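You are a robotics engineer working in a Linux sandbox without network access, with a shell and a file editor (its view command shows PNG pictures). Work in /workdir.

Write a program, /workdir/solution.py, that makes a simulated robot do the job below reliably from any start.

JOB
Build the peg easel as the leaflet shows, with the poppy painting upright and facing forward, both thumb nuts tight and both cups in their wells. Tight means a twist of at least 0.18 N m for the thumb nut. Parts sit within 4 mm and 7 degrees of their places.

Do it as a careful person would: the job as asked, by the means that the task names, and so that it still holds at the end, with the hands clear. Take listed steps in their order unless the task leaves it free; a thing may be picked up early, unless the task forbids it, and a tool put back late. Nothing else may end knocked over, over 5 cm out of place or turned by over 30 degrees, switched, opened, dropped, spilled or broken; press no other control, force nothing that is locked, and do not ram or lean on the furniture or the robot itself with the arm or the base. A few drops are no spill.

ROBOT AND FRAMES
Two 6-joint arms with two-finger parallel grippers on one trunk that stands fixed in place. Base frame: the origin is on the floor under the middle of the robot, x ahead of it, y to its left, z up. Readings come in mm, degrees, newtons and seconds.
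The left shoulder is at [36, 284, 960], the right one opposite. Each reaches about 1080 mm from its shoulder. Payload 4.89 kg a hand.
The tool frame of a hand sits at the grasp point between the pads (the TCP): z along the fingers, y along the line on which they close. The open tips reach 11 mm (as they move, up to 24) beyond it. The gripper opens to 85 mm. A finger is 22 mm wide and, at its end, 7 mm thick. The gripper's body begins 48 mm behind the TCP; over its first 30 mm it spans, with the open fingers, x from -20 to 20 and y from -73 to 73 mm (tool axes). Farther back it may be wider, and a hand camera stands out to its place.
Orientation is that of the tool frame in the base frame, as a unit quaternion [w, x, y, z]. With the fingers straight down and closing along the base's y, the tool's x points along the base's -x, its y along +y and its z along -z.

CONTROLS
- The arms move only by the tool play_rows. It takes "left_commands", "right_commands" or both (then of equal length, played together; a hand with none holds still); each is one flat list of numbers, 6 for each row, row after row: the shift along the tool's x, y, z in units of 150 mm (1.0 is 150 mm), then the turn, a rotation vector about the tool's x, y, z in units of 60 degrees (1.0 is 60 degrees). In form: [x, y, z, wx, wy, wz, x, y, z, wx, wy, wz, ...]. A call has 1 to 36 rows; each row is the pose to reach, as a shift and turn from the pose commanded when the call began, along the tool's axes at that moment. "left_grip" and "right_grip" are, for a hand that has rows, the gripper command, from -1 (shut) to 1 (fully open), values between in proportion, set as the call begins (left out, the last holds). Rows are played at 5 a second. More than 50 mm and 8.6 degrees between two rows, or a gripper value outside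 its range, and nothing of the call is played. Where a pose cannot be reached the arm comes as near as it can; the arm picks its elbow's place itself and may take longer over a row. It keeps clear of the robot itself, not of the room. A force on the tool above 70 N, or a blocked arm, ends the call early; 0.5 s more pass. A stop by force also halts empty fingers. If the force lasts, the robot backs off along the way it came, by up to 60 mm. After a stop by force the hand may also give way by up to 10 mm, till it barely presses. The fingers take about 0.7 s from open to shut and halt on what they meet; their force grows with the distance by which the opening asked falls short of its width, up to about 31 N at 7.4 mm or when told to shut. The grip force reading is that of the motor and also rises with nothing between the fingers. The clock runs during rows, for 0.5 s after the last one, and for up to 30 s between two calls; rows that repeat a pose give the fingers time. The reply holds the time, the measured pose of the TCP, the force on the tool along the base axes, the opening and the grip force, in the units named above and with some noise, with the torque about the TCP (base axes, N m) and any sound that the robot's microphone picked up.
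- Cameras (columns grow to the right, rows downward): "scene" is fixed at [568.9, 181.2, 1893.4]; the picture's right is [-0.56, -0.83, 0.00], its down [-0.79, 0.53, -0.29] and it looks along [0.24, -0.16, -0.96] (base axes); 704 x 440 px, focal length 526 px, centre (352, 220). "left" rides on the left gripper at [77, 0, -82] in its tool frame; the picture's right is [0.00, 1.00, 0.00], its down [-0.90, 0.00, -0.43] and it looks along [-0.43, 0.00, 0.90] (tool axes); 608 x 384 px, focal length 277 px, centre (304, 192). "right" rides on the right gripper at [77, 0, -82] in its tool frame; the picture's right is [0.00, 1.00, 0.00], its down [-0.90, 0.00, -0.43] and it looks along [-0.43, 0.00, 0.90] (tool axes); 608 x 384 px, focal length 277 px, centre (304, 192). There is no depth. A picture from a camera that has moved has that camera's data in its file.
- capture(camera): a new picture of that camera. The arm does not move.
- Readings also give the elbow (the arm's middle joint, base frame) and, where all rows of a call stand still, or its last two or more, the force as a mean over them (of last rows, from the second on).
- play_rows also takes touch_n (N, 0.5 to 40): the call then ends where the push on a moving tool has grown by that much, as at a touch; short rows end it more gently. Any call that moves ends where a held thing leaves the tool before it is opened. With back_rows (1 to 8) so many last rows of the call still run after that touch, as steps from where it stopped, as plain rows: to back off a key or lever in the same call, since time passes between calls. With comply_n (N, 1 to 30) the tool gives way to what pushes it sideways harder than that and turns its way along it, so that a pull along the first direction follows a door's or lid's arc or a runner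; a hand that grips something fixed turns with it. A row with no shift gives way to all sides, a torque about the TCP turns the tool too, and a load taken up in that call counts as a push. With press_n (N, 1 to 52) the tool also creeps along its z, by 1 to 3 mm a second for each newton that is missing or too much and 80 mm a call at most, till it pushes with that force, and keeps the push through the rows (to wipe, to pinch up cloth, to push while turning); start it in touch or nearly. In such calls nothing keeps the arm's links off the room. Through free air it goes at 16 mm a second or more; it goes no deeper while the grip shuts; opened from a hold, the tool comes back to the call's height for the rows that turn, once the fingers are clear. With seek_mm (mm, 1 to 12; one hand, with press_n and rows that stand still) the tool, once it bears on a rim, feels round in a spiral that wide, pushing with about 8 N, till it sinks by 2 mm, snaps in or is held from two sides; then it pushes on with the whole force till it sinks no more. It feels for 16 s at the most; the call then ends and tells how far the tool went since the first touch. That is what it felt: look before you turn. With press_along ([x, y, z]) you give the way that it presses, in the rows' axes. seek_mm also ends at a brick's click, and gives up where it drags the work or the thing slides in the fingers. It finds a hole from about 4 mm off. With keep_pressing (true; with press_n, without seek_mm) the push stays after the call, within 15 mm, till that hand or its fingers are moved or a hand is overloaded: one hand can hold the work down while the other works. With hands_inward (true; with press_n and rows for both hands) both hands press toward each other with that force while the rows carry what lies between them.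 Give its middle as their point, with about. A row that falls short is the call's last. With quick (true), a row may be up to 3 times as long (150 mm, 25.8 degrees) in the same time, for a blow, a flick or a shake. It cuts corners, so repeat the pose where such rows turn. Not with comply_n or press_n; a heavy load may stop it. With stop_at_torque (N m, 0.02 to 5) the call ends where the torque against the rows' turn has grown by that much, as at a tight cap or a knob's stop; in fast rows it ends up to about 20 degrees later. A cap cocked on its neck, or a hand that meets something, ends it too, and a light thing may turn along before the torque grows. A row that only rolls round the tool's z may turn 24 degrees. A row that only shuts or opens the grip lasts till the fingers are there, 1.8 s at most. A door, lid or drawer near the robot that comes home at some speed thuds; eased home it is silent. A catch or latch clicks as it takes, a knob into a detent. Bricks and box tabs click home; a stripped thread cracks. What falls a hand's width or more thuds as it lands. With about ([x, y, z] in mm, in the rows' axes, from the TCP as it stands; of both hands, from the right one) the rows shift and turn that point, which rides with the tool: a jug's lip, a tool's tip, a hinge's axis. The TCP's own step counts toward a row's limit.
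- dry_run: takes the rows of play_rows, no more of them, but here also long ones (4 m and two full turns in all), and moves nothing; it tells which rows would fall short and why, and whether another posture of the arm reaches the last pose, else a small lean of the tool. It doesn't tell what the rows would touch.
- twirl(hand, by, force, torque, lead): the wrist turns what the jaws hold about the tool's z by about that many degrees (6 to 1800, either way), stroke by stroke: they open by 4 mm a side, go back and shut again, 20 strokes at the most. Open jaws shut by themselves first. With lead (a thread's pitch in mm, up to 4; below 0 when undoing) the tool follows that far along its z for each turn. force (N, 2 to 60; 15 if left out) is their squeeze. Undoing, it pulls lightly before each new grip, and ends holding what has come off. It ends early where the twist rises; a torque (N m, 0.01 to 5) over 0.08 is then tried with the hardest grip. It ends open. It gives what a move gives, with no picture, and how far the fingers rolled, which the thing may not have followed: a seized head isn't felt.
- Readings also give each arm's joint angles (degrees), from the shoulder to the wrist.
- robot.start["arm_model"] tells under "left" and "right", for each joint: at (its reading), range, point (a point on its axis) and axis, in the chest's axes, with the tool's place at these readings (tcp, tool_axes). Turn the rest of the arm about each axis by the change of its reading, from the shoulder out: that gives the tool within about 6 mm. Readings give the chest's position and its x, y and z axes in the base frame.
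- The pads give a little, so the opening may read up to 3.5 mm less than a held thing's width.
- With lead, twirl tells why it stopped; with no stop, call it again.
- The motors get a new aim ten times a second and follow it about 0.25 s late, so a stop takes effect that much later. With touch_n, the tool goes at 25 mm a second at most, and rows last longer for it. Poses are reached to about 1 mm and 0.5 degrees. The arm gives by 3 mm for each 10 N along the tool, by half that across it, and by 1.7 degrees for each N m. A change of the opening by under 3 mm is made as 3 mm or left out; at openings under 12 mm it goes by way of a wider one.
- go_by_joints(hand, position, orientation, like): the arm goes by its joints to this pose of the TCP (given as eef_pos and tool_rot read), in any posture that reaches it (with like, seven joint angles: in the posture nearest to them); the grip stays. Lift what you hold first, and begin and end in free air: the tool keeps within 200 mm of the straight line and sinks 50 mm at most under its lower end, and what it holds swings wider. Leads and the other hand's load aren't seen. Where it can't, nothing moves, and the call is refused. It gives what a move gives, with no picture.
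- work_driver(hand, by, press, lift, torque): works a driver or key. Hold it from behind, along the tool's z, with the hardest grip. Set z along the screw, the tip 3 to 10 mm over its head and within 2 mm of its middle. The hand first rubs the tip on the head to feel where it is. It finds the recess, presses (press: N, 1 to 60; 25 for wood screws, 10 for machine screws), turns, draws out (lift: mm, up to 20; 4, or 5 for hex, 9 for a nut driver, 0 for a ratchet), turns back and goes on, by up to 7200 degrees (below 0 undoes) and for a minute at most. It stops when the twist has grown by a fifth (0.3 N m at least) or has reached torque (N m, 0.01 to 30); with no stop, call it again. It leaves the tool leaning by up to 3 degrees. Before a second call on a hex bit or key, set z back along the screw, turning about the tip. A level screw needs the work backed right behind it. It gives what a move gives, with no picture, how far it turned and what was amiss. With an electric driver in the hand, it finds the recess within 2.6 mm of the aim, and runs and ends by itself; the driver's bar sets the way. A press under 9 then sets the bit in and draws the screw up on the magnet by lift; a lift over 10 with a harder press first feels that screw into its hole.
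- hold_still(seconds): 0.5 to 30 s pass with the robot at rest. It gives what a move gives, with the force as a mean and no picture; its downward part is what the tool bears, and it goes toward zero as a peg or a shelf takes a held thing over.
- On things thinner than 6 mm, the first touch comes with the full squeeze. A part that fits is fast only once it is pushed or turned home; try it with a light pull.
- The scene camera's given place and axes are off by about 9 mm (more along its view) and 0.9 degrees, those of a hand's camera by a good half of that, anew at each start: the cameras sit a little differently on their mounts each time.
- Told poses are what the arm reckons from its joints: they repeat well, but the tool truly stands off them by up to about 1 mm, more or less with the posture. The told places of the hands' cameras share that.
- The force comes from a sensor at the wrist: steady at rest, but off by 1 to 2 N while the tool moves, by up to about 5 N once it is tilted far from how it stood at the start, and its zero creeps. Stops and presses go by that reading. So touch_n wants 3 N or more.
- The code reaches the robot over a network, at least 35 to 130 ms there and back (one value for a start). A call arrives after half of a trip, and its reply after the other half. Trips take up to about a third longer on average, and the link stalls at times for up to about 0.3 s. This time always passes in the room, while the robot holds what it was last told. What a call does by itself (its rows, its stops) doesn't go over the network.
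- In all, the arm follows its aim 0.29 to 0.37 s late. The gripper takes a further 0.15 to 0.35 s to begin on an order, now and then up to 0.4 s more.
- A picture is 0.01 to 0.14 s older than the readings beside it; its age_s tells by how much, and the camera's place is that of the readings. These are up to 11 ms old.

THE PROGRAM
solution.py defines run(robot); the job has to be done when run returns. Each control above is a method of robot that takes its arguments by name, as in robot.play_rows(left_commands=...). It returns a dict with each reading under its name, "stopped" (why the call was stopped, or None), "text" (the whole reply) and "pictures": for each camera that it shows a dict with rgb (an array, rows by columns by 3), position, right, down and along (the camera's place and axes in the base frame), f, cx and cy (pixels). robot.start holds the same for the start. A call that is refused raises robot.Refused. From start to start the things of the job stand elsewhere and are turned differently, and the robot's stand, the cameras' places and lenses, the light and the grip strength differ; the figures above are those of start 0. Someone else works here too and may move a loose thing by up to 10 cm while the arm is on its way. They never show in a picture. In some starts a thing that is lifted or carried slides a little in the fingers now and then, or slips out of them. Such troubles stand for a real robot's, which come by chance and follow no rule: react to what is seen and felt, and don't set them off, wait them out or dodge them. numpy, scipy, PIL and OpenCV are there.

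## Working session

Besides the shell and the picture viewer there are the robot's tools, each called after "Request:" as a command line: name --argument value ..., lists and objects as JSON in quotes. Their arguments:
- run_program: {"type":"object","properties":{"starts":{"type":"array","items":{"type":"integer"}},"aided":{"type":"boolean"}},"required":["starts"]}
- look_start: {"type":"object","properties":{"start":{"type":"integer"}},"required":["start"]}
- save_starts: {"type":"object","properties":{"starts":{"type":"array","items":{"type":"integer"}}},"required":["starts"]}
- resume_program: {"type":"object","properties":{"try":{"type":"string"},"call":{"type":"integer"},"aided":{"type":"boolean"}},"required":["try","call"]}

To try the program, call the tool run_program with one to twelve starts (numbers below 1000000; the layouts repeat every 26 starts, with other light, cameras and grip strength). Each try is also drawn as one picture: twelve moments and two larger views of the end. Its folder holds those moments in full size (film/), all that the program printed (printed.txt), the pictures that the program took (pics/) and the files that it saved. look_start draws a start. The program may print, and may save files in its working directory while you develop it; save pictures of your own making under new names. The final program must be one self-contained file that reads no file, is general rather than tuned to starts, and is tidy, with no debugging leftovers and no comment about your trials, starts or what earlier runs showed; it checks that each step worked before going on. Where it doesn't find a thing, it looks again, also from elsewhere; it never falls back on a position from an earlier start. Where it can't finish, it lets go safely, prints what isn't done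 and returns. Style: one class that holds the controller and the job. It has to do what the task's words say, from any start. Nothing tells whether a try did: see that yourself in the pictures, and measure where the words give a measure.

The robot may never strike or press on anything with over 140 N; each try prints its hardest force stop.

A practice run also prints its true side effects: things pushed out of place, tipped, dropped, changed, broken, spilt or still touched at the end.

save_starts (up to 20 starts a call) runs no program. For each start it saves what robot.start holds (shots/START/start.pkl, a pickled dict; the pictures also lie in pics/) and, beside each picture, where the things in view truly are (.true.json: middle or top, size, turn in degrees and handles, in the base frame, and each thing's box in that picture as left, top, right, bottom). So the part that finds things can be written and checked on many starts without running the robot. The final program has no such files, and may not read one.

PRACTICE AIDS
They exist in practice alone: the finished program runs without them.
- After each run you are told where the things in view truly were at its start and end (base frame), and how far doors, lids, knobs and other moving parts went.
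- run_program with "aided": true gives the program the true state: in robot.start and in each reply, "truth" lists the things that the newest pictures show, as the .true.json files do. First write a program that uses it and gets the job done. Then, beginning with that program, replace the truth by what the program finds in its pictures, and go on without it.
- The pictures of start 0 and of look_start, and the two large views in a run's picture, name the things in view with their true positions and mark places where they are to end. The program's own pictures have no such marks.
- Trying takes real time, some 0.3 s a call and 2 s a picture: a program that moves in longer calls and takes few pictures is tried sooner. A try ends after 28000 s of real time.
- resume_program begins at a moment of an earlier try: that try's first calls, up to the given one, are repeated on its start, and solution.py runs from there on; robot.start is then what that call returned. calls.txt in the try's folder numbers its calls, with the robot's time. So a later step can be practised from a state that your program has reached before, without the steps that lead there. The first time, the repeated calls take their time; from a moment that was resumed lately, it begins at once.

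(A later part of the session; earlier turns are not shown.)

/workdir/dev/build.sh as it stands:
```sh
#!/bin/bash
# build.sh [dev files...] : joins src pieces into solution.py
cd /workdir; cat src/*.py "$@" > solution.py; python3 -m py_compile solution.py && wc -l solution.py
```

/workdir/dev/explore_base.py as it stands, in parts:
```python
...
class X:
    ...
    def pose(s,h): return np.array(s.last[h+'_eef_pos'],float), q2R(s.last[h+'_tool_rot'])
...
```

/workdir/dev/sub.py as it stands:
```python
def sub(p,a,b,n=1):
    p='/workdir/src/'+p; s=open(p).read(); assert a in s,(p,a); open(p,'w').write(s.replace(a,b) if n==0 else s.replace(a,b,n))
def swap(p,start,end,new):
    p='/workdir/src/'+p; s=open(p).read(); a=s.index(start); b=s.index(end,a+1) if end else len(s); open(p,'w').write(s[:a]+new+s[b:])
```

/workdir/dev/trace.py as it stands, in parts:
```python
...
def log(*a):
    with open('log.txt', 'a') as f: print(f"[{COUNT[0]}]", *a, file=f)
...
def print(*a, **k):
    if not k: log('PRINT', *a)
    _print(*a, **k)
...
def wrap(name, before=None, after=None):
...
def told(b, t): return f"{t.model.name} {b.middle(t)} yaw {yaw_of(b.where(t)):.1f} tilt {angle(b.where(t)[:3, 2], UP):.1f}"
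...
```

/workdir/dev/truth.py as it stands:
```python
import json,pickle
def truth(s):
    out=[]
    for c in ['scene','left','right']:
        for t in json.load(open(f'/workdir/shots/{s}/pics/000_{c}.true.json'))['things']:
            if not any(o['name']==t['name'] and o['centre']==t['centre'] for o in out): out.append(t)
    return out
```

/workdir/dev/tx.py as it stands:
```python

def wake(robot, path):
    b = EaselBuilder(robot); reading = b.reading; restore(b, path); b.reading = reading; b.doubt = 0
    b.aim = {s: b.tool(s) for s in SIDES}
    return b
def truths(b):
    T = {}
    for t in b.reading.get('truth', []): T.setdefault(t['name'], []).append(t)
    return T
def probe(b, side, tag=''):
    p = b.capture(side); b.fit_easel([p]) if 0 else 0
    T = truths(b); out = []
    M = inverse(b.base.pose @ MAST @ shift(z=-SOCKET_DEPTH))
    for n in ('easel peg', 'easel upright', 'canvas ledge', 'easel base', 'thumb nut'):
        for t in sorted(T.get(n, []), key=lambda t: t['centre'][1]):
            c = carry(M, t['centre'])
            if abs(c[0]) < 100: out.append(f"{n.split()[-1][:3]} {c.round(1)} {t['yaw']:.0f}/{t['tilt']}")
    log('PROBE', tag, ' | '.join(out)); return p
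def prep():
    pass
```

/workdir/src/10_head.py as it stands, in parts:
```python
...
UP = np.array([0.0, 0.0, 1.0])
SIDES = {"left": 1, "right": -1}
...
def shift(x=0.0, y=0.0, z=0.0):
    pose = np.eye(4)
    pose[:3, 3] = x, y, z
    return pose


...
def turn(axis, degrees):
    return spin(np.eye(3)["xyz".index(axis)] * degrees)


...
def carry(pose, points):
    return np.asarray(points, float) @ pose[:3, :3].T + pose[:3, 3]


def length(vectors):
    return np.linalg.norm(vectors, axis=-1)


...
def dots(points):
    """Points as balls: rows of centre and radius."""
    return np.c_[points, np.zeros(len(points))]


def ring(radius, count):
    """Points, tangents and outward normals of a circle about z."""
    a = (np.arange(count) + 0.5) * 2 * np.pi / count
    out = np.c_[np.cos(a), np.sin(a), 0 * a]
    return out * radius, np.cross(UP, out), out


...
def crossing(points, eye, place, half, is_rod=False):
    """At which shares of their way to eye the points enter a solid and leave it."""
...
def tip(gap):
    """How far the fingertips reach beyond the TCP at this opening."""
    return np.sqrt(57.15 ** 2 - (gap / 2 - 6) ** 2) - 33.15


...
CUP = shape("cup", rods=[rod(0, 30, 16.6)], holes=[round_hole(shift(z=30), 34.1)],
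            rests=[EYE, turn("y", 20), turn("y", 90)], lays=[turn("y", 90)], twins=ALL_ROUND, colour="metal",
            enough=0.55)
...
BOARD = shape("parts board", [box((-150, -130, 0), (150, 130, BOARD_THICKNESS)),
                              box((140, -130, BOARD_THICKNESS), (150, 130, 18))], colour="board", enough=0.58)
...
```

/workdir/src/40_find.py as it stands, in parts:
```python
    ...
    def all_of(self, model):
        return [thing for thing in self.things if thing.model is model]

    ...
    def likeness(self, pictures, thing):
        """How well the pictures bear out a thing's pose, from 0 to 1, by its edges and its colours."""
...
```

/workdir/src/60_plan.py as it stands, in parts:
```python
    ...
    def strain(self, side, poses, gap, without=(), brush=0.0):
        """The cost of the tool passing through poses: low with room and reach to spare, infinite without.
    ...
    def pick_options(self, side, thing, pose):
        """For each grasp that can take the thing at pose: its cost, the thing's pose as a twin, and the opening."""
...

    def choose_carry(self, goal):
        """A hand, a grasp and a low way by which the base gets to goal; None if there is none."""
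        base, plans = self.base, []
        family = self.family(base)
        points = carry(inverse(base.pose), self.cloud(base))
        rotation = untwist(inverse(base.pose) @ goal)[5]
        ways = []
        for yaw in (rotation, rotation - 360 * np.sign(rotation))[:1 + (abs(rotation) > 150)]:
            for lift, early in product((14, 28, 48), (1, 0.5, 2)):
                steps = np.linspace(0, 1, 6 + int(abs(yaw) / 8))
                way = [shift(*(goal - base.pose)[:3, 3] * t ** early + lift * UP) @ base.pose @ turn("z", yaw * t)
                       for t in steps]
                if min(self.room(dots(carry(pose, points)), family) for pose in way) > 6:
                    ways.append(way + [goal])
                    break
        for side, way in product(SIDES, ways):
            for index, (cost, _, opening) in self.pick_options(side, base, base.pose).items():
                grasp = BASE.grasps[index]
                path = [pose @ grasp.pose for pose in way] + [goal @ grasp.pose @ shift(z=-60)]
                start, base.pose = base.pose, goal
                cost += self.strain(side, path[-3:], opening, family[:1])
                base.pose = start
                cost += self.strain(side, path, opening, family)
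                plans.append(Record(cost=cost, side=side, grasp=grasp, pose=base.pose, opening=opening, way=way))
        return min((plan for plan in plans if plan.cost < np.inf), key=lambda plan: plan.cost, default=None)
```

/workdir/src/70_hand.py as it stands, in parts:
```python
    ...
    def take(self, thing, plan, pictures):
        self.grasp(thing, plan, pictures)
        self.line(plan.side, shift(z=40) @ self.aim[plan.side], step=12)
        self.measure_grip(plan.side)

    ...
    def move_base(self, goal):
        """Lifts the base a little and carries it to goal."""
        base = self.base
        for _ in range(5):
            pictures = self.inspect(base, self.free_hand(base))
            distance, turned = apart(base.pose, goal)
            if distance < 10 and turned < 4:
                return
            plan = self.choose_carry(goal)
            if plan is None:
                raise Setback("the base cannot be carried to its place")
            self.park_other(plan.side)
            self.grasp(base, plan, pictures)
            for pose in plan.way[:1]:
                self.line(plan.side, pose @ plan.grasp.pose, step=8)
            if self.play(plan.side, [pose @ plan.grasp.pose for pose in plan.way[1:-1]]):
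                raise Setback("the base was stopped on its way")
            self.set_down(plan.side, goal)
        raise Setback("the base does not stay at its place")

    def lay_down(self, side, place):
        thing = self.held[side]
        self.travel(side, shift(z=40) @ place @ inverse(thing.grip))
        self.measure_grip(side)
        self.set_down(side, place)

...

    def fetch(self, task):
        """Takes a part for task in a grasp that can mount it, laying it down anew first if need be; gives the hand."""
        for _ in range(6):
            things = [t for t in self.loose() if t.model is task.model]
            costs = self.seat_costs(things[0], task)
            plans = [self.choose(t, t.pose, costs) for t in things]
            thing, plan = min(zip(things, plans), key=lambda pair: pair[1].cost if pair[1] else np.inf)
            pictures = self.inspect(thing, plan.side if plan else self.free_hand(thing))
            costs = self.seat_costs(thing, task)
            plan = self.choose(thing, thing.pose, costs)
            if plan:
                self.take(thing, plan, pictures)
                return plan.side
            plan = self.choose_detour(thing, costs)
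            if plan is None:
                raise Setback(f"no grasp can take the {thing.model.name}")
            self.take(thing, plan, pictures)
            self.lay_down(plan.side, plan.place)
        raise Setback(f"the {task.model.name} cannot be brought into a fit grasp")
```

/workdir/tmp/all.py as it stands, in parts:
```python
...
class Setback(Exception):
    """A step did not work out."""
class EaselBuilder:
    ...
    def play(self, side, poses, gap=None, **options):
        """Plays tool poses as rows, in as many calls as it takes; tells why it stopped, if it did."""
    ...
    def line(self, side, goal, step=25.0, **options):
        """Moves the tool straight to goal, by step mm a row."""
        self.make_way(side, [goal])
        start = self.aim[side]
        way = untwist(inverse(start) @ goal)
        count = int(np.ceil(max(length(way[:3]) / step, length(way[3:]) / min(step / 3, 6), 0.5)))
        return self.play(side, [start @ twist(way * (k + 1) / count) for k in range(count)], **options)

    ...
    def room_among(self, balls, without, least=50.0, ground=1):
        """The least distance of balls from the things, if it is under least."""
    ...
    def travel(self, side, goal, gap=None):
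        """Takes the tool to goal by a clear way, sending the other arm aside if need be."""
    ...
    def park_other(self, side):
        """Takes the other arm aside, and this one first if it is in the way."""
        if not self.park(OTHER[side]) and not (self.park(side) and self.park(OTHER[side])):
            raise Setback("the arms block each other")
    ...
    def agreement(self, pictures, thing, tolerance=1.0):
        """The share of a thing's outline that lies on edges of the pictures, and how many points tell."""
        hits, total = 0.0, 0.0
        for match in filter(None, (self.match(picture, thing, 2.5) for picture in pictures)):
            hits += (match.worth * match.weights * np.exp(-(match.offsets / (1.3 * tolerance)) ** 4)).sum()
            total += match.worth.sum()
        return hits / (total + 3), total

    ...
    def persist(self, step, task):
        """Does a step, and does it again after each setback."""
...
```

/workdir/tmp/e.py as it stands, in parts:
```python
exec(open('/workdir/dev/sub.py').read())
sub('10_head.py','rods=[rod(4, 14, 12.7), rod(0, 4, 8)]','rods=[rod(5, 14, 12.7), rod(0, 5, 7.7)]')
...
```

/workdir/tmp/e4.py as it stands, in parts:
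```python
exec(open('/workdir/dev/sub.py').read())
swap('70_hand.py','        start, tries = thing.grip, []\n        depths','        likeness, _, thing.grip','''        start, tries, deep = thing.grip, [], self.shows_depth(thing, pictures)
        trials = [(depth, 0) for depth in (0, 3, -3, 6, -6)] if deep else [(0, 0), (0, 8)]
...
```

View /workdir/runs/027_start6/o0103_inspect_upright.jpg

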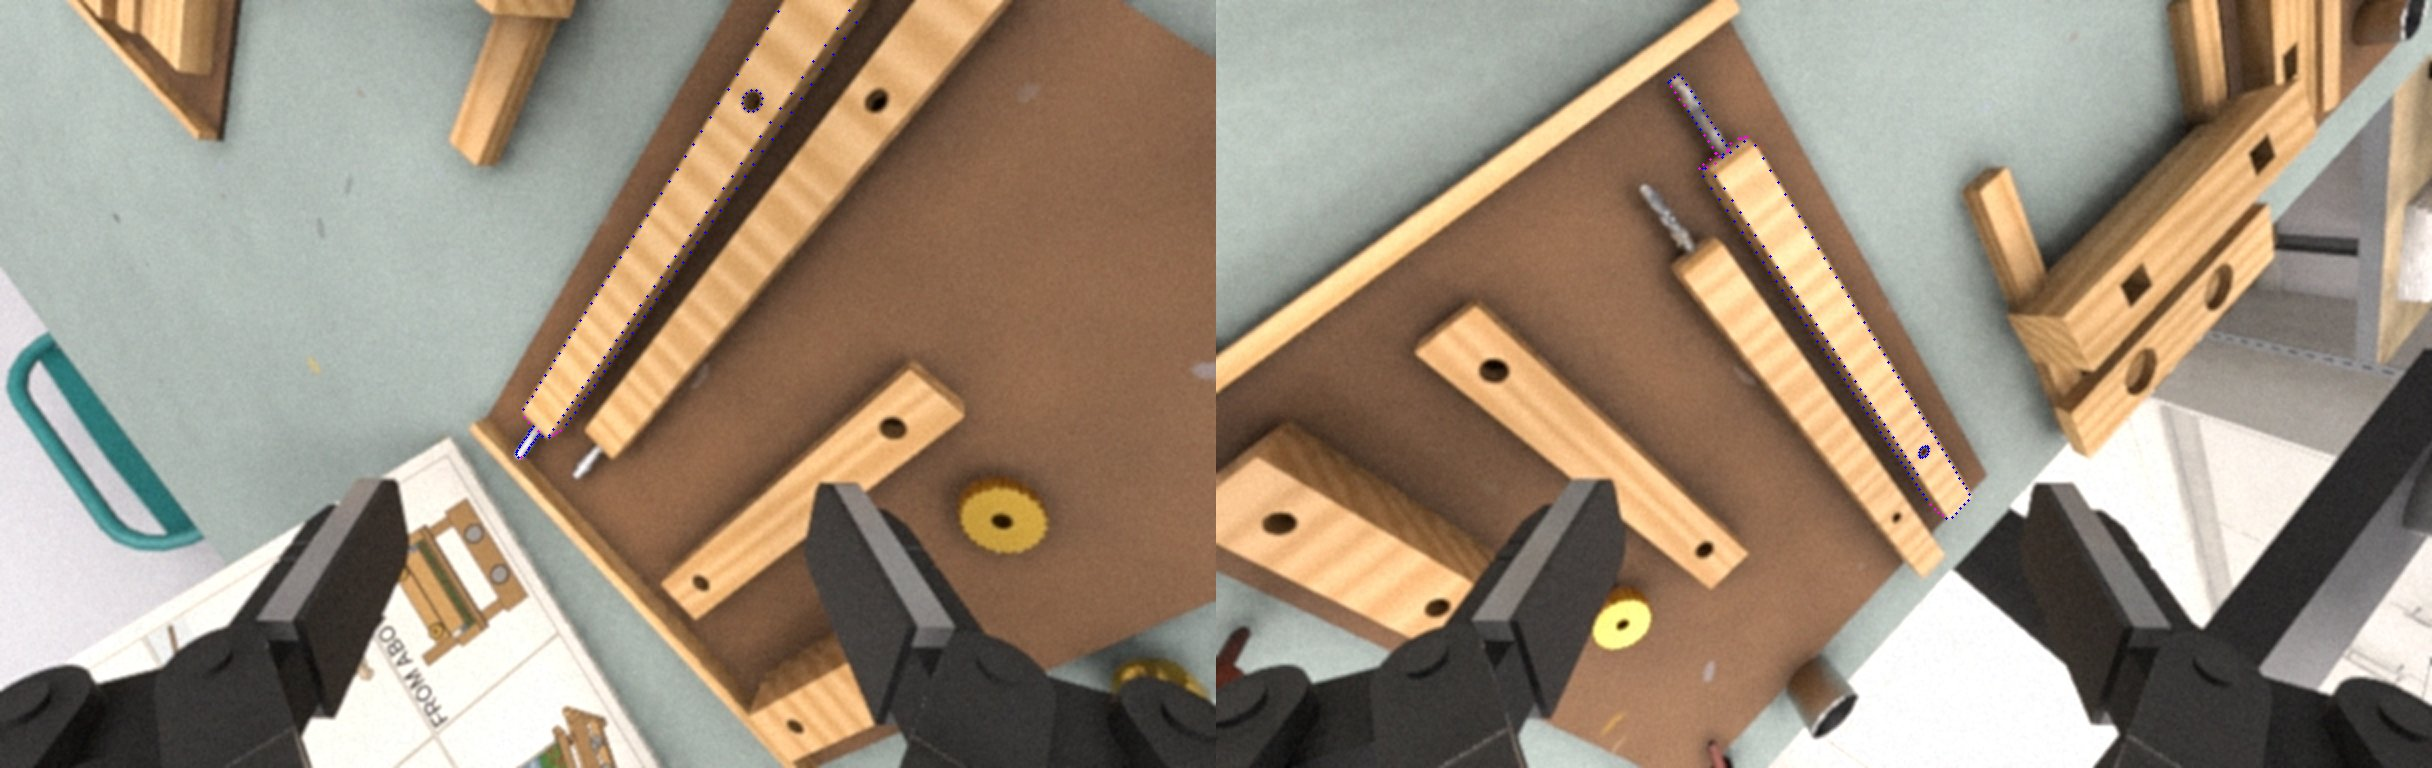

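```bash
cd /workdir; sed -n '/=== install upright/,/\[91\] SETBACK/p' runs/027_start6/log.txt | cut -c1-210 | head -24; cat runs/027_start6/printed.txt | tail -30 | cut -c1-200
```

```text
[53] === install upright t 115.6 real 166
[58] inspect left upright [813.57 204.52 752.5 ] yaw -90.1 tilt 90.3 like 0.89 2
[58] grasp left upright cost 1.9 open 34 tip [ 0.    2.1  62.91] z [ 0.    0.95 -0.31] x [ 0.   -0.31 -0.95] 
[66]     l  {'touch_n': 6} pos [753.1 205.5 786.8] F [0.1 0.  2. ] T [ 0.03 -0.03  0.01] gap 33.6 stopped in row 6 (left hand): TOUCH 
[67] SETBACK in grasp : the fingers met something on their way to the upright
[67] PRINT Setback: the fingers met something on their way to the upright.
[72] inspect right base [728.24 -54.2  769.23] yaw -89.9 tilt 0.0 like 0.95 2
[72] === install upright t 155.8 real 200
[78] FIND AGAIN upright [818.14 203.7  754.96] yaw -90.3 tilt 89.8
[85]   found upright [791.44 182.88 755.31] yaw -90.4 tilt 90.2
[91] inspect left upright [792.32 182.76 754.11] yaw -90.4 tilt 90.1 like 0.81 2
[91] SETBACK in fetch : no grasp can take the upright
[98] === install upright t 212.7 real 248
[103] inspect left upright [813.54 148.82 753.73] yaw -90.1 tilt 90.3 like 0.9 2
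[103] SETBACK in fetch : no grasp can take the upright
[103] PRINT Setback: no grasp can take the upright.
[110] inspect right base [728.11 -54.37 769.28] yaw -89.9 tilt 0.0 like 0.95 2
[110] === install upright t 242.8 real 274
[115] inspect left upright [813.16 148.74 753.29] yaw -90.1 tilt 90.4 like 0.91 2
[115] SETBACK in fetch : no grasp can take the upright
[115] PRINT Setback: no grasp can take the upright.
[123] inspect right base [727.97 -54.27 769.48] yaw -89.9 tilt 0.0 like 0.95 2
[123] === install upright t 274.0 real 299
[128] inspect left upright [813.3  148.62 753.4 ] yaw -90.2 tilt 90.5 like 0.91 2
Setback: the fingers met something on their way to the upright.
Setback: no grasp can take the upright.
Setback: no grasp can take the upright.
Setback: no grasp can take the upright.
Setback: no grasp can take the upright.
Setback: no grasp can take the upright.
Setback: no grasp can take the upright.
Setback: no grasp can take the upright.
Cannot go on: too many setbacks.
Not done: upright, upright, peg, peg, ledge, painting, holder, rail, nut, nut, cup, cup
```

```bash
cd /workdir; export OMP_NUM_THREADS=1 OPENBLAS_NUM_THREADS=1; python3 - <<'E'
exec(open('dev/sub.py').read())
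sub('60_plan.py',"    def choose_carry(",'''    def choose_drag(self, thing):
        """A way to draw a hemmed-in thing out with the fingertips on its top; None if there is none."""
        model, boards = thing.model, self.all_of(BOARD)
        points, bulk = carry(thing.pose, model.cloud) + 3 * UP, carry(thing.pose, model.solids[0][0][:3, 3])
        top = bulk + 99 * UP * crossing(bulk[None], bulk + 99 * UP, thing.pose @ model.solids[0][0], *model.solids[0][1:])[1]
        least, moves = min(self.room_among(dots(points), [thing]), 2) - 0.5, []
        for move in np.vstack([ring(distance, 16)[0] for distance in (20, 35, 55)]):
            way = np.vstack([points + share * move for share in (0.25, 0.5, 0.75, 1)])
            if self.room_among(dots(way), [thing]) > least and (bulk + move)[0] > self.table.near + 40:
                room = self.room_among(dots(points + move), [thing] + boards, 60)
                moves.append((length(move) / 8 - room - 3 * self.doubt * self.random.random(), len(moves), move))
        plans, gap = [], 22 * (model is CUP and thing.pose[2, 2] > 0.6)
        for _, _, move in sorted(moves)[:10]:
            is_free = any(self.pick_options(side, thing, shift(*move) @ thing.pose) for side in SIDES)
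            for side, yaw, tilt in product(SIDES, range(0, 360, 30), (0, 25, -25)):
                tool = shift(*top) @ turn("z", yaw) @ shift(z=0.2 * abs(tilt)) @ turn("y", 180 + tilt) @ shift(z=-tip(gap))
                path = [tool @ shift(z=-50), tool, shift(*move) @ tool, shift(*move) @ tool @ shift(z=-50)]
                cost = self.strain(side, path, gap, [thing]) + abs(tilt) / 10 + 10 * (not is_free)
                plans.append(Record(cost=cost, side=side, tool=tool, move=move, gap=gap))
            if min(plan.cost for plan in plans) < 10:
                break
        return min((plan for plan in plans if plan.cost < np.inf), key=lambda plan: plan.cost, default=None)

    def choose_carry(''')
sub('70_hand.py',"    def fetch(self, task):",'''    def drag(self, thing):
        """Draws a thing that no grasp can take to where there is more room."""
        plan = self.choose_drag(thing)
        if plan is None:
            raise Setback(f"no grasp can take the {thing.model.name}")
        side, tool = plan.side, plan.tool
        self.park_other(side)
        self.travel(side, tool @ shift(z=-50), gap=plan.gap)
        self.line(side, shift(z=10) @ tool)
        if self.line(side, shift(z=-5) @ tool, step=2, touch_n=3):
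            rows = [shift(*share * plan.move) @ self.aim[side] for share in np.linspace(0, 1, int(length(plan.move) / 3))]
            self.play(side, rows, press_n=4, press_along=(-tool[2, :3]).tolist())
            thing.pose = shift(*plan.move) @ thing.pose
        self.line(side, shift(z=10) @ self.aim[side], step=5)
        self.line(side, self.aim[side] @ shift(z=-40))

    def fetch(self, task):''')
sub('70_hand.py',"""            if plan is None:
                raise Setback(f"no grasp can take the {thing.model.name}")
            self.take(thing, plan, pictures)
            self.lay_down(plan.side, plan.place)
""","""            if plan:
                self.take(thing, plan, pictures)
                self.lay_down(plan.side, plan.place)
            else:
                self.drag(thing)
""")
E
cat >> dev/trace.py <<'E'
wrap('choose_drag', after=lambda b, p, t: log('DRAG', told(b, t), p and (p.side, round(p.cost, 1), p.move, p.tool[:3, 2])))
def last_look(b, r, pics, thing, rough=False):
    if sys._getframe(2).f_code.co_name == 'grasp': log('  last look', thing.model.name, np.array([b.likeness([p], thing) for p in pics]), 'points', round(b.agreement(pics[-1:], thing)[1]))
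import sys
wrap('settle', after=last_look)
E
cat > dev/t1.py <<'E'

def run(robot):
    b = wake(robot, '/workdir/runs/027_start6/c0103_recover.pkl')
    EaselBuilder.take_stock = lambda s: 0
    b.tasks = b.tasks[:2]
    b.run()
E
dev/build.sh dev/trace.py dev/drop.py dev/tx.py dev/t1.py
```

```text
2457 solution.py
```

Request:
resume_program --try "027_start6" --call 103 --aided true

```text
start 6: the program crashed; ended at 225 s after 2 calls; force stops 0; side effects: none; picture: runs/033_start6/film.png
truly, at the start (base frame, mm): easel base middle [866.0, -31.0, 770.0], turned 86.0 degrees; easel upright middle [813.0, 205.0, 754.0], turned -90.0 degrees; easel peg middle [659.0, 354.0, 749.0], turned -79.0 degrees; dipper cup middle [648.0, 286.0, 758.0], turned 81.0 degrees; easel upright middle [813.0, 149.0, 754.0], turned -90.0 degrees; easel peg middle [890.0, 393.0, 762.0], turned 146.0 degrees; dipper cup middle [709.0, -340.0, 761.0], turned 134.0 degrees; canvas ledge middle [810.0, -216.0, 760.0], turned 0.0 degrees; poppy field painting middle [810.0, -400.0, 811.0], turned 180.0 degrees; top canvas holder middle [855.0, -306.0, 757.0], turned 0.0 degrees; head rail middle [850.0, 265.0, 754.0], turned 0.0 degrees; thumb nut middle [803.0, 390.0, 753.0], turned 1.0 degrees; thumb nut middle [790.0, 313.0, 753.0], turned -125.0 degrees; upright parts board middle [810.0, 245.0, 758.0], turned -90.0 degrees; ledge parts board middle [810.0, -305.0, 753.0], turned -90.0 degrees
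truly, at the end (base frame, mm): easel base middle [728.0, -55.0, 770.0], turned -90.0 degrees; easel upright middle [792.0, 183.0, 754.0], turned -90.0 degrees; easel peg middle [659.0, 354.0, 749.0], turned -82.0 degrees; dipper cup middle [648.0, 286.0, 758.0], turned 81.0 degrees; easel upright middle [813.0, 149.0, 754.0], turned -90.0 degrees; easel peg middle [890.0, 393.0, 762.0], turned 146.0 degrees; dipper cup middle [709.0, -340.0, 761.0], turned 134.0 degrees; canvas ledge middle [810.0, -216.0, 760.0], turned 0.0 degrees; poppy field painting middle [810.0, -400.0, 811.0], turned 180.0 degrees; top canvas holder middle [855.0, -306.0, 757.0], turned 0.0 degrees; head rail middle [850.0, 265.0, 754.0], turned 0.0 degrees; thumb nut middle [803.0, 390.0, 753.0], turned 1.0 degrees; thumb nut middle [790.0, 313.0, 753.0], turned -125.0 degrees; upright parts board middle [810.0, 245.0, 758.0], turned -90.0 degrees; peg easel leaflet middle [1141.0, 277.0, 873.0], turned -105.0 degrees; ledge parts board middle [810.0, -305.0, 753.0], turned -90.0 degrees
Traceback (most recent call last):
  File "solution.py", line 2457, in run
    b.run()
    ~~~~~^^
  File "solution.py", line 2308, in g
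    try: r = f(self, *a, **k)
             ~^^^^^^^^^^^^^^^
  File "solution.py", line 2270, in run
    step()
    ~~~~^^
  File "solution.py", line 2263, in build
    self.persist(self.do, task)
    ~~~~~~~~~~~~^^^^^^^^^^^^^^^
  File "solution.py", line 2252, in persist
    return step(task)
  File "solution.py", line 2228, in do
    self.install(task)
    ~~~~~~~~~~~~^^^^^^
  File "solution.py", line 2308, in g
    try: r = f(self, *a, **k)
             ~^^^^^^^^^^^^^^^
  File "solution.py", line 2010, in install
    side = self.bring(task)
  File "solution.py", line 2308, in g
    try: r = f(self, *a, **k)
             ~^^^^^^^^^^^^^^^
  File "solution.py", line 1905, in bring
    side = next((s for s in SIDES if self.held[s]), None) or self.fetch(task)
                                                             ~~~~~~~~~~^^^^^^
  File "solution.py", line 2308, in g
    try: r = f(self, *a, **k)
             ~^^^^^^^^^^^^^^^
  File "solution.py", line 1728, in fetch
    pictures = self.inspect(thing, plan.side if plan else self.free_hand(thing))
  File "solution.py", line 2308, in g
    try: r = f(self, *a, **k)
             ~^^^^^^^^^^^^^^^
  File "solution.py", line 1385, in inspect
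    pictures = self.look_at(side, carry(thing.pose, model.cloud[::3]), 165 + 0.7 * model.radius,
  File "solution.py", line 1332, in look_at
    pictures.append(self.capture(side))
                    ~~~~~~~~~~~~^^^^^^
  File "solution.py", line 2308, in g
    try: r = f(self, *a, **k)
             ~^^^^^^^^^^^^^^^
  File "solution.py", line 2312, in g
    if after: after(self, r, *a, **k)
              ~~~~~^^^^^^^^^^^^^^^^^^
  File "solution.py", line 2400, in <lambda>
    wrap('capture', after=lambda b, r, s: b.tasks[7].done and pegs(b) and log('     pegs', b.reading['t'], pegs(b)))
                                          ~~~~~~~^^^
IndexError: list index out of range
```

```bash
cd /workdir; cat > dev/t1.py <<'E'

def run(robot):
    b = wake(robot, '/workdir/runs/027_start6/c0103_recover.pkl')
    for task in b.tasks[:2]: b.persist(b.do, task)
E
dev/build.sh dev/trace.py dev/drop.py dev/tx.py dev/t1.py
```

```text
2455 solution.py
```

Request:
resume_program --try "027_start6" --call 103 --aided true

```text
start 6: the program ran to its end; ended at 455 s after 144 calls; force stops 0; side effects: none; picture: runs/034_start6/film.png
truly, at the start (base frame, mm): easel base middle [866.0, -31.0, 770.0], turned 86.0 degrees; easel upright middle [813.0, 205.0, 754.0], turned -90.0 degrees; easel peg middle [659.0, 354.0, 749.0], turned -79.0 degrees; dipper cup middle [648.0, 286.0, 758.0], turned 81.0 degrees; easel upright middle [813.0, 149.0, 754.0], turned -90.0 degrees; easel peg middle [890.0, 393.0, 762.0], turned 146.0 degrees; dipper cup middle [709.0, -340.0, 761.0], turned 134.0 degrees; canvas ledge middle [810.0, -216.0, 760.0], turned 0.0 degrees; poppy field painting middle [810.0, -400.0, 811.0], turned 180.0 degrees; top canvas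 holder middle [855.0, -306.0, 757.0], turned 0.0 degrees; head rail middle [850.0, 265.0, 754.0], turned 0.0 degrees; thumb nut middle [803.0, 390.0, 753.0], turned 1.0 degrees; thumb nut middle [790.0, 313.0, 753.0], turned -125.0 degrees; upright parts board middle [810.0, 245.0, 758.0], turned -90.0 degrees; ledge parts board middle [810.0, -305.0, 753.0], turned -90.0 degrees
truly, at the end (base frame, mm): easel base middle [728.0, -55.0, 770.0], turned -90.0 degrees; easel upright middle [764.0, -115.0, 892.0], turned -90.0 degrees; easel peg middle [660.0, 354.0, 749.0], turned -90.0 degrees; dipper cup middle [648.0, 286.0, 758.0], turned 81.0 degrees; easel upright middle [764.0, 5.0, 892.0], turned -90.0 degrees; easel peg middle [890.0, 393.0, 762.0], turned 146.0 degrees; dipper cup middle [709.0, -340.0, 761.0], turned 134.0 degrees; canvas ledge middle [810.0, -216.0, 760.0], turned 0.0 degrees; poppy field painting middle [810.0, -400.0, 811.0], turned 180.0 degrees; top canvas holder middle [855.0, -306.0, 757.0], turned 0.0 degrees; head rail middle [850.0, 265.0, 754.0], turned 0.0 degrees; thumb nut middle [803.0, 390.0, 753.0], turned 1.0 degrees; thumb nut middle [790.0, 313.0, 753.0], turned -125.0 degrees; ledge parts board middle [810.0, -305.0, 753.0], turned -90.0 degrees; upright parts board middle [810.0, 245.0, 758.0], turned -90.0 degrees
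```

```bash
cd /workdir; cut -c1-200 runs/034_start6/log.txt | grep -v "fit base" | head -40
```

```text
[103] === install upright t 223.1 real 0
[108] inspect left upright [813.56 146.79 753.53] yaw -89.8 tilt 90.0 like 0.83 2
[108] DRAG upright [813.56 146.79 753.53] yaw -89.8 tilt 90.0 ('left', np.float64(0.7), array([-10.73, -53.94,   0.  ]), array([ 0.,  0., -1.]))
[110]     l  {'left_grip': -1.0} pos [808.5 194.3 912. ] F [-0.5  0.5  1. ] T [-0.03 -0.04 -0.01] gap 0.0  
[112]     l  {'left_grip': -1.0} pos [797.7 147.8 835.8] F [-0.4 -0.2  0.8] T [ 0.05 -0.06  0.  ] gap 0.0  
[114]     l  {'touch_n': 3} pos [798.1 148.  785.5] F [-0.8 -0.7  1.1] T [ 0.1  -0.16  0.  ] gap 0.0 stopped in row 8 (left hand): TOUCH 
[115]     l  {'press_n': 4, 'press_along': [0.0, -0.0, 1.0]} pos [786.7  94.  783. ] F [-0.3 -0.7  0.6] T [ 0.1  -0.03 -0.02] gap 0.0  
[123] FIND AGAIN upright [802.83  92.84 753.53] yaw -89.8 tilt 90.0
[129]   found upright [807.53 109.17 752.78] yaw -99.2 tilt 91.7
[135] inspect left upright [791.83 182.76 753.65] yaw -90.4 tilt 90.2 like 0.84 2
[135] grasp left upright cost 1.8 open 34 tip [ 0.    2.1  62.91] z [ 0.    0.95 -0.31] x [ 0.   -0.31 -0.95] 
[138]   last look upright [0.76 0.89 0.94] points 107
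[140]     l  {'touch_n': 6} pos [727.6 184.2 774.4] F [-0.1 -0.3  0.7] T [ 0.05 -0.04 -0.01] gap 34.4  
[141]     l  {'left_grip': -1.0} pos [727.6 184.2 774.3] F [-0.3 -0.1  0.5] T [ 0.04 -0.05  0.01] gap 19.9  
[143]   grip like 0.91 change [-0.1  -0.11 -0.34  0.04 -0.2  -0.04]
[146]   grip like 0.78 change [-0.42 -0.05  0.92 -0.04  0.55  0.05]
[149]   grip2 like 0.82 change [ 0.54  0.13 -2.36 -0.4  -0.78 -0.23]
[155]   grip2 like 0.83 change [ 0.16  0.08 -0.45 -0.61  0.12 -0.05]
[171]   aligned [ 0.    0.67 -0.52 -0.06 -0.25 -0.25]
[172]     l  {'touch_n': 5} pos [ 737.2 -113.9  862. ] F [-2.  -0.6 -1.5] T [ 0.12 -0.25  0.06] gap 19.9  
[172]   left 30.1
[174]   grip2 like 0.83 change [-0.    0.09 -0.94 -0.31 -0.37 -0.16]
[174]   entered True 29.5
[175]     l  {'touch_n': 6} pos [ 732.  -114.3  840. ] F [-1.3 -0.6 -2.5] T [ 0.06 -0.34  0.  ] gap 19.9 stopped in row 10 (left hand): TOUCH 
[175]   left 7.4
[176]     l  {'press_n': 9, 'press_along': [0.95, -0.0, 0.32], 'comply_n': 2} pos [ 730.  -113.8  833.1] F [ 0.9  0.1 11.6] T [ 0.11 -0.38 -0.02] gap 19.9  
[179]   grip2 like 0.75 change [-0.64 -0.03 -0.44 -0.1   0.35  0.08]
[181]   SHORT left [ 687.03 -113.56  857.39] (np.float64(3.941741339165987), np.float64(1.2390526649896234))
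[185] EXAMINED upright like 0.71 height -0.1 miss [0.5] lean 0.2 HOME
[185]     TRUE easel upright [764.0, -115.0, 892.0] -90.0 12 on mast [ 60.1  -0.6 135.3]
[185]     TRUE easel upright [808.0, 110.0, 753.0] -99.0 92 on mast [-164.8   71.     8.1]
[185] === install upright t 349.0 real 154
[187]   SHORT left [716.55  48.3  859.1 ] (np.float64(3.3660518879468135), np.float64(1.1293459057114137))
[195] inspect left upright [807.44 109.2  753.31] yaw -99.2 tilt 91.8 like 0.92 2
[195] grasp left upright cost 3.3 open 34 tip [  0.     3.97 119.06] z [ 0.    0.99 -0.14] x [ 0.   -0.14 -0.99] 
[199]   last look upright [0.91 0.89 0.84] points 132
[201]     l  {'touch_n': 6} pos [795.3 107.9 773.3] F [-0.6 -1.3  0.4] T [ 0.19 -0.08 -0.03] gap 33.6  
[202]     l  {'left_grip': -1.0} pos [795.2 107.9 773.3] F [-0.7 -1.2  0.5] T [ 0.17 -0.07 -0.01] gap 19.9  
[204]   grip like 0.96 change [-0.4  -0.04  0.64 -0.    0.02  0.01]
[207]   grip like 0.88 change [-0.05 -0.09  1.21 -0.01 -0.36  0.05]
```

```bash
cd /workdir; ls runs/034_start6 | grep -v -E "^(o0|c0)"; tail -3 runs/034_start6/calls.txt; grep -E "last look" runs/034_start6/log.txt; grep -h TRUE runs/027_start3/log.txt | tail -8 | cut -c1-160; python3 - <<'E'
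import sys; sys.path.insert(0,'dev')
from truth import truth
print([t for t in truth(3)][:3])
E
```

```text
calls.txt
film
film.png
log.txt
pics
printed.txt
solution.py
245 451.4 s capture
246 454.9 s play_rows
247 455.0 s capture
[138]   last look upright [0.76 0.89 0.94] points 107
[199]   last look upright [0.91 0.89 0.84] points 132
[730]     TRUE thumb nut [661.0, -68.0, 1017.0] 66.0 12 on mast [-58.4  -0.7 263.2]
[730]     TRUE thumb nut [666.0, 51.0, 1023.0] -101.0 12 on mast [ 60.6  -0.1 269.4]
[771]     TRUE thumb nut [660.0, -69.0, 1017.0] 66.0 12 on mast [-59.3  -0.9 262.9]
[771]     TRUE thumb nut [667.0, 51.0, 1017.0] -111.0 12 on mast [ 60.9  -1.2 262.9]
[814]     TRUE dipper cup [690.0, 263.0, 761.0] 8.0 0 on mast [272.6  42.1   8.5]
[814]     TRUE dipper cup [800.0, -62.0, 775.0] 52.0 0 on mast [-45.8 -86.   -3.5]
[857]     TRUE dipper cup [806.0, 29.0, 775.0] 56.0 0 on mast [ 47.4 -87.6  -3.8]
[857]     TRUE dipper cup [800.0, -62.0, 775.0] 52.0 0 on mast [-43.8 -86.4  -3.6]
[{'name': 'easel base', 'centre': [856.0, -35.0, 770.0], 'size': [220.0, 205.0, 59.0], 'yaw': -98.0, 'tilt': 0, 'foot_top_z': [740.0, 799.0], 'box': [308, 121, 419, 224]}, {'name': 'easel upright', 'centre': [814.0, 203.0, 754.0], 'size': [20.0, 16.0, 270.0], 'yaw': -90.0, 'tilt': 90, 'foot_top_z': [746.0, 762.0], 'box': [265, 200, 321, 267]}, {'name': 'easel peg', 'centre': [763.0, 372.0, 754.0], 'size': [16.0, 16.0, 44.0], 'yaw': 10.0, 'tilt': 90, 'foot_top_z': [746.0, 762.0], 'box': [250, 289, 265, 305]}]
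```

```bash
cd /workdir; grep -h -E "DROP|LANDED" runs/028_start*/log.txt | cut -c1-110 | sed 's/^\[[0-9]*\] //' | paste - - | awk '{$1="";print}' | sed 's/  */ /g' | cut -c1-150 | head -80; grep -E "SETBACK|FIND|grasp|===" runs/027_start8/log.txt | sed -n '/install nut/,$p' | cut -c1-120 | head -30
```

```text
 cup at [ 822.58 -520.1 861.42] row 1 of 4 LANDED cup ([860.0, -582.0, 757.0], 73.0, 87) from [ 822.28 -519.9 750. ]
 cup at [790.99 160.18 855.67] row 1 of 4 LANDED cup ([786.0, 178.0, 767.0], -39.0, 35) from [790.83 160.18 750. ]
 rail at [769. 43.67 998.69] row 15 of 20 LANDED rail ([196.0, -182.0, 12.0], 79.0, 90) from [711.17 -4.56 750. ]
 peg at [838.45 235.37 822.44] row 10 of 41 LANDED peg ([800.0, 260.0, 754.0], 28.0, 90) from [841.09 169.26 750. ]
 holder at [ 863.86 -174.4 895.64] row 7 of 19 LANDED holder ([857.0, -133.0, 770.0], 11.0, 35) from [795.49 -75.28 750. ]
 nut at [768.61 350.22 804.14] row 3 of 27 LANDED nut ([766.0, 334.0, 753.0], 166.0, 0) from [784.44 249.06 750. ]
 ledge at [ 860.22 -194.26 805.08] row 1 of 19 LANDED ledge ([860.0, -189.0, 771.0], 5.0, 28) from [ 844.07 -112.49 750. ]
 peg at [870.09 240.31 864.99] row 11 of 23 LANDED peg ([859.0, 211.0, 770.0], 163.0, 91) from [832.09 102.51 750. ]
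 upright at [910.91 111.84 893.37] row 6 of 32 LANDED upright ([921.0, 105.0, 753.0], 72.0, 92) from [931.43 68.8 750. ]
 nut at [841.96 142.95 976.75] row 14 of 22 LANDED nut ([896.0, 19.0, 747.0], -168.0, 180) from [733.43 65.16 750. ]
 painting at [ 833.54 -197.8 893.38] row 10 of 21 LANDED painting ([764.0, -248.0, 771.0], 138.0, 106) from [790.61 -81.29 750. ]
 cup at [ 711.41 -433.78 894.77] row 1 of 4 LANDED cup ([728.0, -432.0, 761.0], -159.0, 0) from [ 711.41 -433.58 750. ]
 cup at [818.57 500.68 866.73] row 1 of 4 LANDED cup ([904.0, 505.0, 755.0], -85.0, 180) from [818.37 500.88 750. ]
 ledge at [ 778.1 -131.67 869.54] row 6 of 18 LANDED ledge ([784.0, -159.0, 772.0], 12.0, 30) from [733.47 -51.48 750. ]
 holder at [750.34 -93.48 967.17] row 12 of 19 LANDED holder ([743.0, -77.0, 802.0], 62.0, 26) from [673.54 -8.76 750. ]
 upright at [ 872.71 50.94 1032.34] row 20 of 31 LANDED upright ([964.0, 2.0, 748.0], 51.0, 90) from [786.22 34.39 750. ]
 nut at [727.05 218.85 858.93] row 7 of 22 LANDED nut ([730.0, 283.0, 759.0], 112.0, 90) from [718.51 91.33 750. ]
 peg at [799.08 117.21 835.17] row 29 of 38 LANDED peg ([845.0, 129.0, 754.0], 98.0, 90) from [770.5 67.11 750. ]
 rail at [ 689.36 17.67 1024.72] row 17 of 20 LANDED rail ([633.0, 19.0, 757.0], -115.0, 173) from [658.65 -4.37 750. ]
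 painting at [ 797.38 -328.94 896.27] row 5 of 25 LANDED painting ([800.0, -312.0, 811.0], 165.0, 0) from [ 787.68 -253.92 750. ]
 cup at [874.84 34.99 856.56] row 1 of 4 LANDED cup ([867.0, -1.0, 759.0], -95.0, 72) from [874.84 34.89 750. ]
 cup at [ 897.01 -565.54 855.92] row 1 of 4 LANDED cup ([786.0, -602.0, 755.0], 142.0, 180) from [ 896.91 -565.54 750. ]
 ledge at [ 834.27 -150.4 989.89] row 12 of 17 LANDED ledge ([858.0, -149.0, 779.0], 77.0, 20) from [ 769.13 -106.71 750. ]
 nut at [813.75 223.25 815.03] row 3 of 23 LANDED nut ([858.0, 180.0, 753.0], 138.0, 180) from [836.43 99.65 750. ]
 nut at [878.18 -19.9 848.25] row 14 of 20 LANDED nut ([910.0, 27.0, 756.0], -7.0, 42) from [ 825.5 -130.54 750. ]
 peg at [920.19 128.92 792.27] row 9 of 41 LANDED peg ([906.0, 138.0, 768.0], -168.0, 180) from [914.53 58.19 750. ]
 rail at [960.21 164.74 838. ] row 4 of 28 LANDED rail ([960.0, 164.0, 754.0], 3.0, 0) from [932.84 106.74 750. ]
 holder at [ 866.4 -231.02 940.85] row 10 of 19 LANDED holder ([952.0, -285.0, 773.0], 90.0, 90) from [ 798.51 -135.15 750. ]
 peg at [826.17 103.1 824.25] row 6 of 18 LANDED peg ([826.0, 64.0, 754.0], 86.0, 90) from [853.43 22.29 750. ]
 cup at [795.72 622.61 811.26] row 1 of 4 LANDED cup ([793.0, 609.0, 757.0], -10.0, 87) from [795.78 622.71 750. ]
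 cup at [ 798.84 -190.91 825.32] row 1 of 4 LANDED cup ([850.0, -159.0, 763.0], 90.0, 87) from [ 798.94 -190.71 750. ]
 peg at [732.41 387.16 793.5 ] row 1 of 27 LANDED peg ([740.0, 380.0, 754.0], -30.0, 90) from [760.97 317.43 750. ]
 rail at [811.38 255.89 886.64] row 7 of 20 LANDED rail ([808.0, 257.0, 770.0], -21.0, 0) from [746.81 159.95 750. ]
 nut at [786.66 210.72 922.68] row 11 of 22 LANDED nut ([765.0, 145.0, 747.0], 52.0, 0) from [726.08 92.13 750. ]
 nut at [827.19 367.91 876.89] row 7 of 22 LANDED nut ([822.0, 346.0, 753.0], 125.0, 0) from [768.48 258.29 750. ]
 ledge at [727.57 29.01 978.15] row 14 of 21 LANDED ledge ([376.0, -1.0, 14.0], -167.0, 0) from [674.48 80.21 750. ]
 painting at [769.05 -68. 902.99] row 11 of 19 LANDED painting ([650.0, -125.0, 754.0], 142.0, 94) from [713.84 65.24 750. ]
 cup at [842.59 439.03 798.76] row 1 of 4 LANDED cup ([832.0, 474.0, 757.0], 23.0, 87) from [842.9 437.89 750. ]
 cup at [ 756.21 -381.66 845.94] row 1 of 4 LANDED cup ([757.0, -384.0, 761.0], -123.0, 0) from [ 755.98 -381.63 750. ]
 upright at [913.37 114.3 927.69] row 7 of 32 LANDED upright ([939.0, 94.0, 760.0], 90.0, 96) from [938.59 85.8 750. ]
 nut at [863.91 168.36 861.24] row 14 of 23 LANDED nut ([864.0, 145.0, 753.0], 122.0, 0) from [805.11 39.57 750. ]
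 rail at [ 739.7 32.53 1025.66] row 17 of 20 LANDED rail ([673.0, 282.0, 12.0], -73.0, 90) from [709.68 11.02 750. ]
 ledge at [ 839.58 -139.67 878.52] row 6 of 19 LANDED ledge ([824.0, -111.0, 784.0], 43.0, 0) from [788.11 -57.61 750. ]
 painting at [ 868.8 -392.94 853.63] row 1 of 24 LANDED painting ([867.0, -282.0, 754.0], -179.0, 90) from [ 861.48 -298.14 750. ]
 cup at [ 786.73 -102.55 841.69] row 18 of 24 LANDED cup ([773.0, -91.0, 768.0], 91.0, 49) from [ 795.63 -184.95 750. ]
 cup at [ 712.23 -354.06 822.12] row 1 of 4 LANDED cup ([707.0, -360.0, 761.0], -109.0, 0) from [ 712.32 -354.24 750. ]
 rail at [798.63 43.62 898.61] row 9 of 22 LANDED rail ([782.0, -1.0, 752.0], -10.0, 9) from [739.59 -36.25 750. ]
 ledge at [ 739.85 -158.77 984.77] row 12 of 18 LANDED ledge ([763.0, -155.0, 803.0], 14.0, 16) from [ 672.89 -106.79 750. ]
 upright at [ 849.79 -88.16 1006.12] row 24 of 33 LANDED upright ([980.0, -159.0, 748.0], -166.0, 90) from [749.45 -68.79 750. ]
 holder at [ 706.47 -130.3 1031.99] row 17 of 20 LANDED holder ([307.0, 34.0, 36.0], -148.0, 162) from [ 673.55 -105.39 750. ]
 nut at [779.78 132.36 900.97] row 9 of 20 LANDED nut None from [731.08 22.22 750. ]
 nut at [737.81 205.16 834.38] row 6 of 25 LANDED nut None from [741.69 83. 750. ]
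 peg at [776.21 326.44 801.23] row 3 of 24 LANDED peg None from [804.46 202.32 750. ]
 painting at [ 723.82 -147.42 933.17] row 19 of 22 LANDED painting None from [ 702.31 -114.32 750. ]
 cup at [897.19 49.89 802.65] row 1 of 4 LANDED cup ([920.0, 75.0, 768.0], 49.0, 122) from [897.19 49.79 750. ]
 cup at [ 872.88 -378.48 874.82] row 1 of 4 LANDED cup ([873.0, -377.0, 761.0], -45.0, 0) from [ 872.78 -378.48 750. ]
 ledge at [ 888.67 -227.47 893.59] row 6 of 17 LANDED ledge ([895.0, -200.0, 790.0], 27.0, 16) from [ 824.94 -147.47 750. ]
 peg ([875.0, 271.0, 754.0], -45.0, 90) from [889.24 285.84 750. ] DROP peg at [866.54 142.82 837.24] row 9 of 27
 peg ([895.0, 127.0, 754.0], -71.0, 90) from [879.34 47.17 750. ] DROP holder at [ 947.51 -316.71 863.82] row 5 of 20
 holder ([930.0, -265.0, 757.0], 34.0, 0) from [ 888.21 -215.81 750. ] DROP nut at [922.04 174.74 873.34] row 7 of 21
 nut ([815.0, 228.0, 753.0], -53.0, 0) from [866.87 65.05 750. ] DROP painting at [ 875.21 -253.1 901.08] row 13 of 23
 painting ([983.0, -282.0, 789.0], 111.0, 104) from [ 828.29 -154.26 750. ] DROP cup at [711.21 213.42 800.96] row 1 of 17
 cup ([712.0, 212.0, 761.0], -94.0, 0) from [781.14 97.34 750. ] DROP cup at [ 768.92 -362.76 801.14] row 1 of 4
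 cup ([802.0, -406.0, 763.0], 9.0, 87) from [ 768.92 -362.86 750. ] DROP nut at [726.65 111.12 912.39] row 13 of 25
 nut ([728.0, 63.0, 758.0], 36.0, 114) from [701.55 -11.87 750. ] DROP rail at [ 679.2 49.96 1083.66] row 22 of 32
 rail ([680.0, -14.0, 763.0], -90.0, 91) from [666.62 -4.85 750. ] DROP nut at [864.33 335.61 789.47] row 1 of 28
 nut ([862.0, 329.0, 753.0], -53.0, 0) from [843.59 251.7 750. ] DROP upright at [864.73 54.47 906.64] row 7 of 31
 upright ([885.0, 25.0, 755.0], 66.0, 92) from [878.22 9.94 750. ] DROP peg at [749.49 159.81 850.55] row 10 of 24
 peg ([731.0, 110.0, 754.0], -23.0, 90) from [764.52 101.28 750. ] DROP painting at [ 802.44 -351.14 916.28] row 7 of 25
 painting ([821.0, -350.0, 834.0], 150.0, 0) from [ 787.64 -263.71 750. ] DROP cup at [ 839.07 -616.75 851.39] row 1 of 4
 cup ([1552.0, -155.0, 17.0], -77.0, 87) from [ 838.82 -616.85 750. ] DROP cup at [870.45 258.54 905.63] row 1 of 4
 cup ([924.0, 250.0, 763.0], 23.0, 87) from [870.45 258.61 750. ] LANDED upright ([912.0, 49.0, 754.0], -90.0, 90) from [913.16 49.17 750. ]
 peg at [775.17 222.81 794.45] row 1 of 22 LANDED peg ([791.0, 181.0, 754.0], -68.0, 90) from [830.2 92.67 750. ]
 ledge at [ 818.68 -136.42 1006.83] row 13 of 17 LANDED ledge ([302.0, -84.0, 54.0], -176.0, 83) from [ 770.28 -104.67 750. ]
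 holder at [ 951.61 -386.26 814.33] row 2 of 20 LANDED holder ([947.0, -365.0, 757.0], 9.0, 0) from [ 910.71 -275.89 750. ]
 nut at [816.8 125.81 911.02] row 10 of 20 LANDED nut ([911.0, 71.0, 759.0], 151.0, 90) from [797. 11.85 750. ]
 painting at [ 822.74 -145.64 934.07] row 19 of 22 LANDED painting ([138.0, -245.0, 40.0], 5.0, 109) from [ 802.29 -110.84 750. ]
 cup at [797.85 361.98 835.04] row 1 of 4 LANDED cup ([766.0, 361.0, 763.0], -96.0, 87) from [797.99 362.27 750. ]
 cup at [ 712.8 -327.29 881.86] row 1 of 4 LANDED cup ([705.0, -328.0, 761.0], -123.0, 0) from [ 713.11 -327.19 750. ]
 nut at [756.22 163.35 863.01] row 17 of 23 LANDED nut None from [729.56 46.96 750. ]
[541] === install nut t 994.9 real 1241
[549] grasp left nut cost 2.0 open 40 tip [0. 0. 3.] z [ 0.  0. -1.] x [1. 0. 0.] 
[635] === install nut t 1218.4 real 1671
[642] grasp left nut cost 3.6 open 40 tip [-3.   0.   7.2] z [-0.42  0.   -0.91] x [ 0.91  0.   -0.42] DETOUR
[664] grasp left nut cost 1.9 open 40 tip [0. 0. 3.] z [ 0.  0. -1.] x [-1.  0. -0.] 
[676] SETBACK in travel : the left arm was stopped: stopped in row 11 (left hand): the held thing left the tool; the com
[688] FIND AGAIN nut [693.5  -18.76 747.  ] yaw 0.0 tilt 0.0
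[695] === install nut t 1339.0 real 1789
[705] grasp left nut cost 3.5 open 40 tip [-3.   0.   7.2] z [-0.42  0.   -0.91] x [-0.91  0.    0.42] DETOUR
[718] SETBACK in travel : the left arm was stopped: stopped in row 20 (left hand): the held thing left the tool; the com
[729] FIND AGAIN nut [705.53  89.68 747.  ] yaw 0.0 tilt 0.0
[736] === install nut t 1425.8 real 1865
[746] grasp right nut cost 5.4 open 40 tip [-3.  0.  4.] z [-0.71  0.    0.71] x [-0.71  0.   -0.71] DETOUR
[770] grasp left nut cost 6.2 open 40 tip [-3.   0.  11.5] z [-0.82  0.   -0.57] x [-0.57  0.    0.82] DETOUR
[801] grasp left nut cost 2.3 open 40 tip [0. 0. 3.] z [ 0.  0. -1.] x [1. 0. 0.] 
[883] === install cup t 1806.8 real 2474
[893] grasp right cup cost 2.6 open 48 tip [-1.39  0.   15.39] z [-0.17  0.   -0.98] x [-0.98  0.    0.17] 
[927] === install cup t 1897.9 real 2566
[937] grasp right cup cost 4.2 open 48 tip [-2.74  0.   16.74] z [-0.34  0.   -0.94] x [-0.94  0.    0.34] 
[950] SETBACK in travel : the right arm was stopped: stopped in row 9 (right hand): the held thing left the tool; the co
[963] FIND AGAIN cup [738.55 118.88 755.  ] yaw 0.0 tilt 0.0
[1033] SETBACK in find_again : the cup cannot be found
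[1041] FIND AGAIN cup [738.55 118.88 755.  ] yaw 0.0 tilt 0.0
[1103] SETBACK in find_again : the cup cannot be found
[1111] FIND AGAIN cup [738.55 118.88 755.  ] yaw 0.0 tilt 0.0
[1176] SETBACK in find_again : the cup cannot be found
[1184] FIND AGAIN cup [738.55 118.88 755.  ] yaw 0.0 tilt 0.0
[1246] SETBACK in find_again : the cup cannot be found
[1254] FIND AGAIN cup [738.55 118.88 755.  ] yaw 0.0 tilt 0.0
[1320] SETBACK in find_again : the cup cannot be found
```

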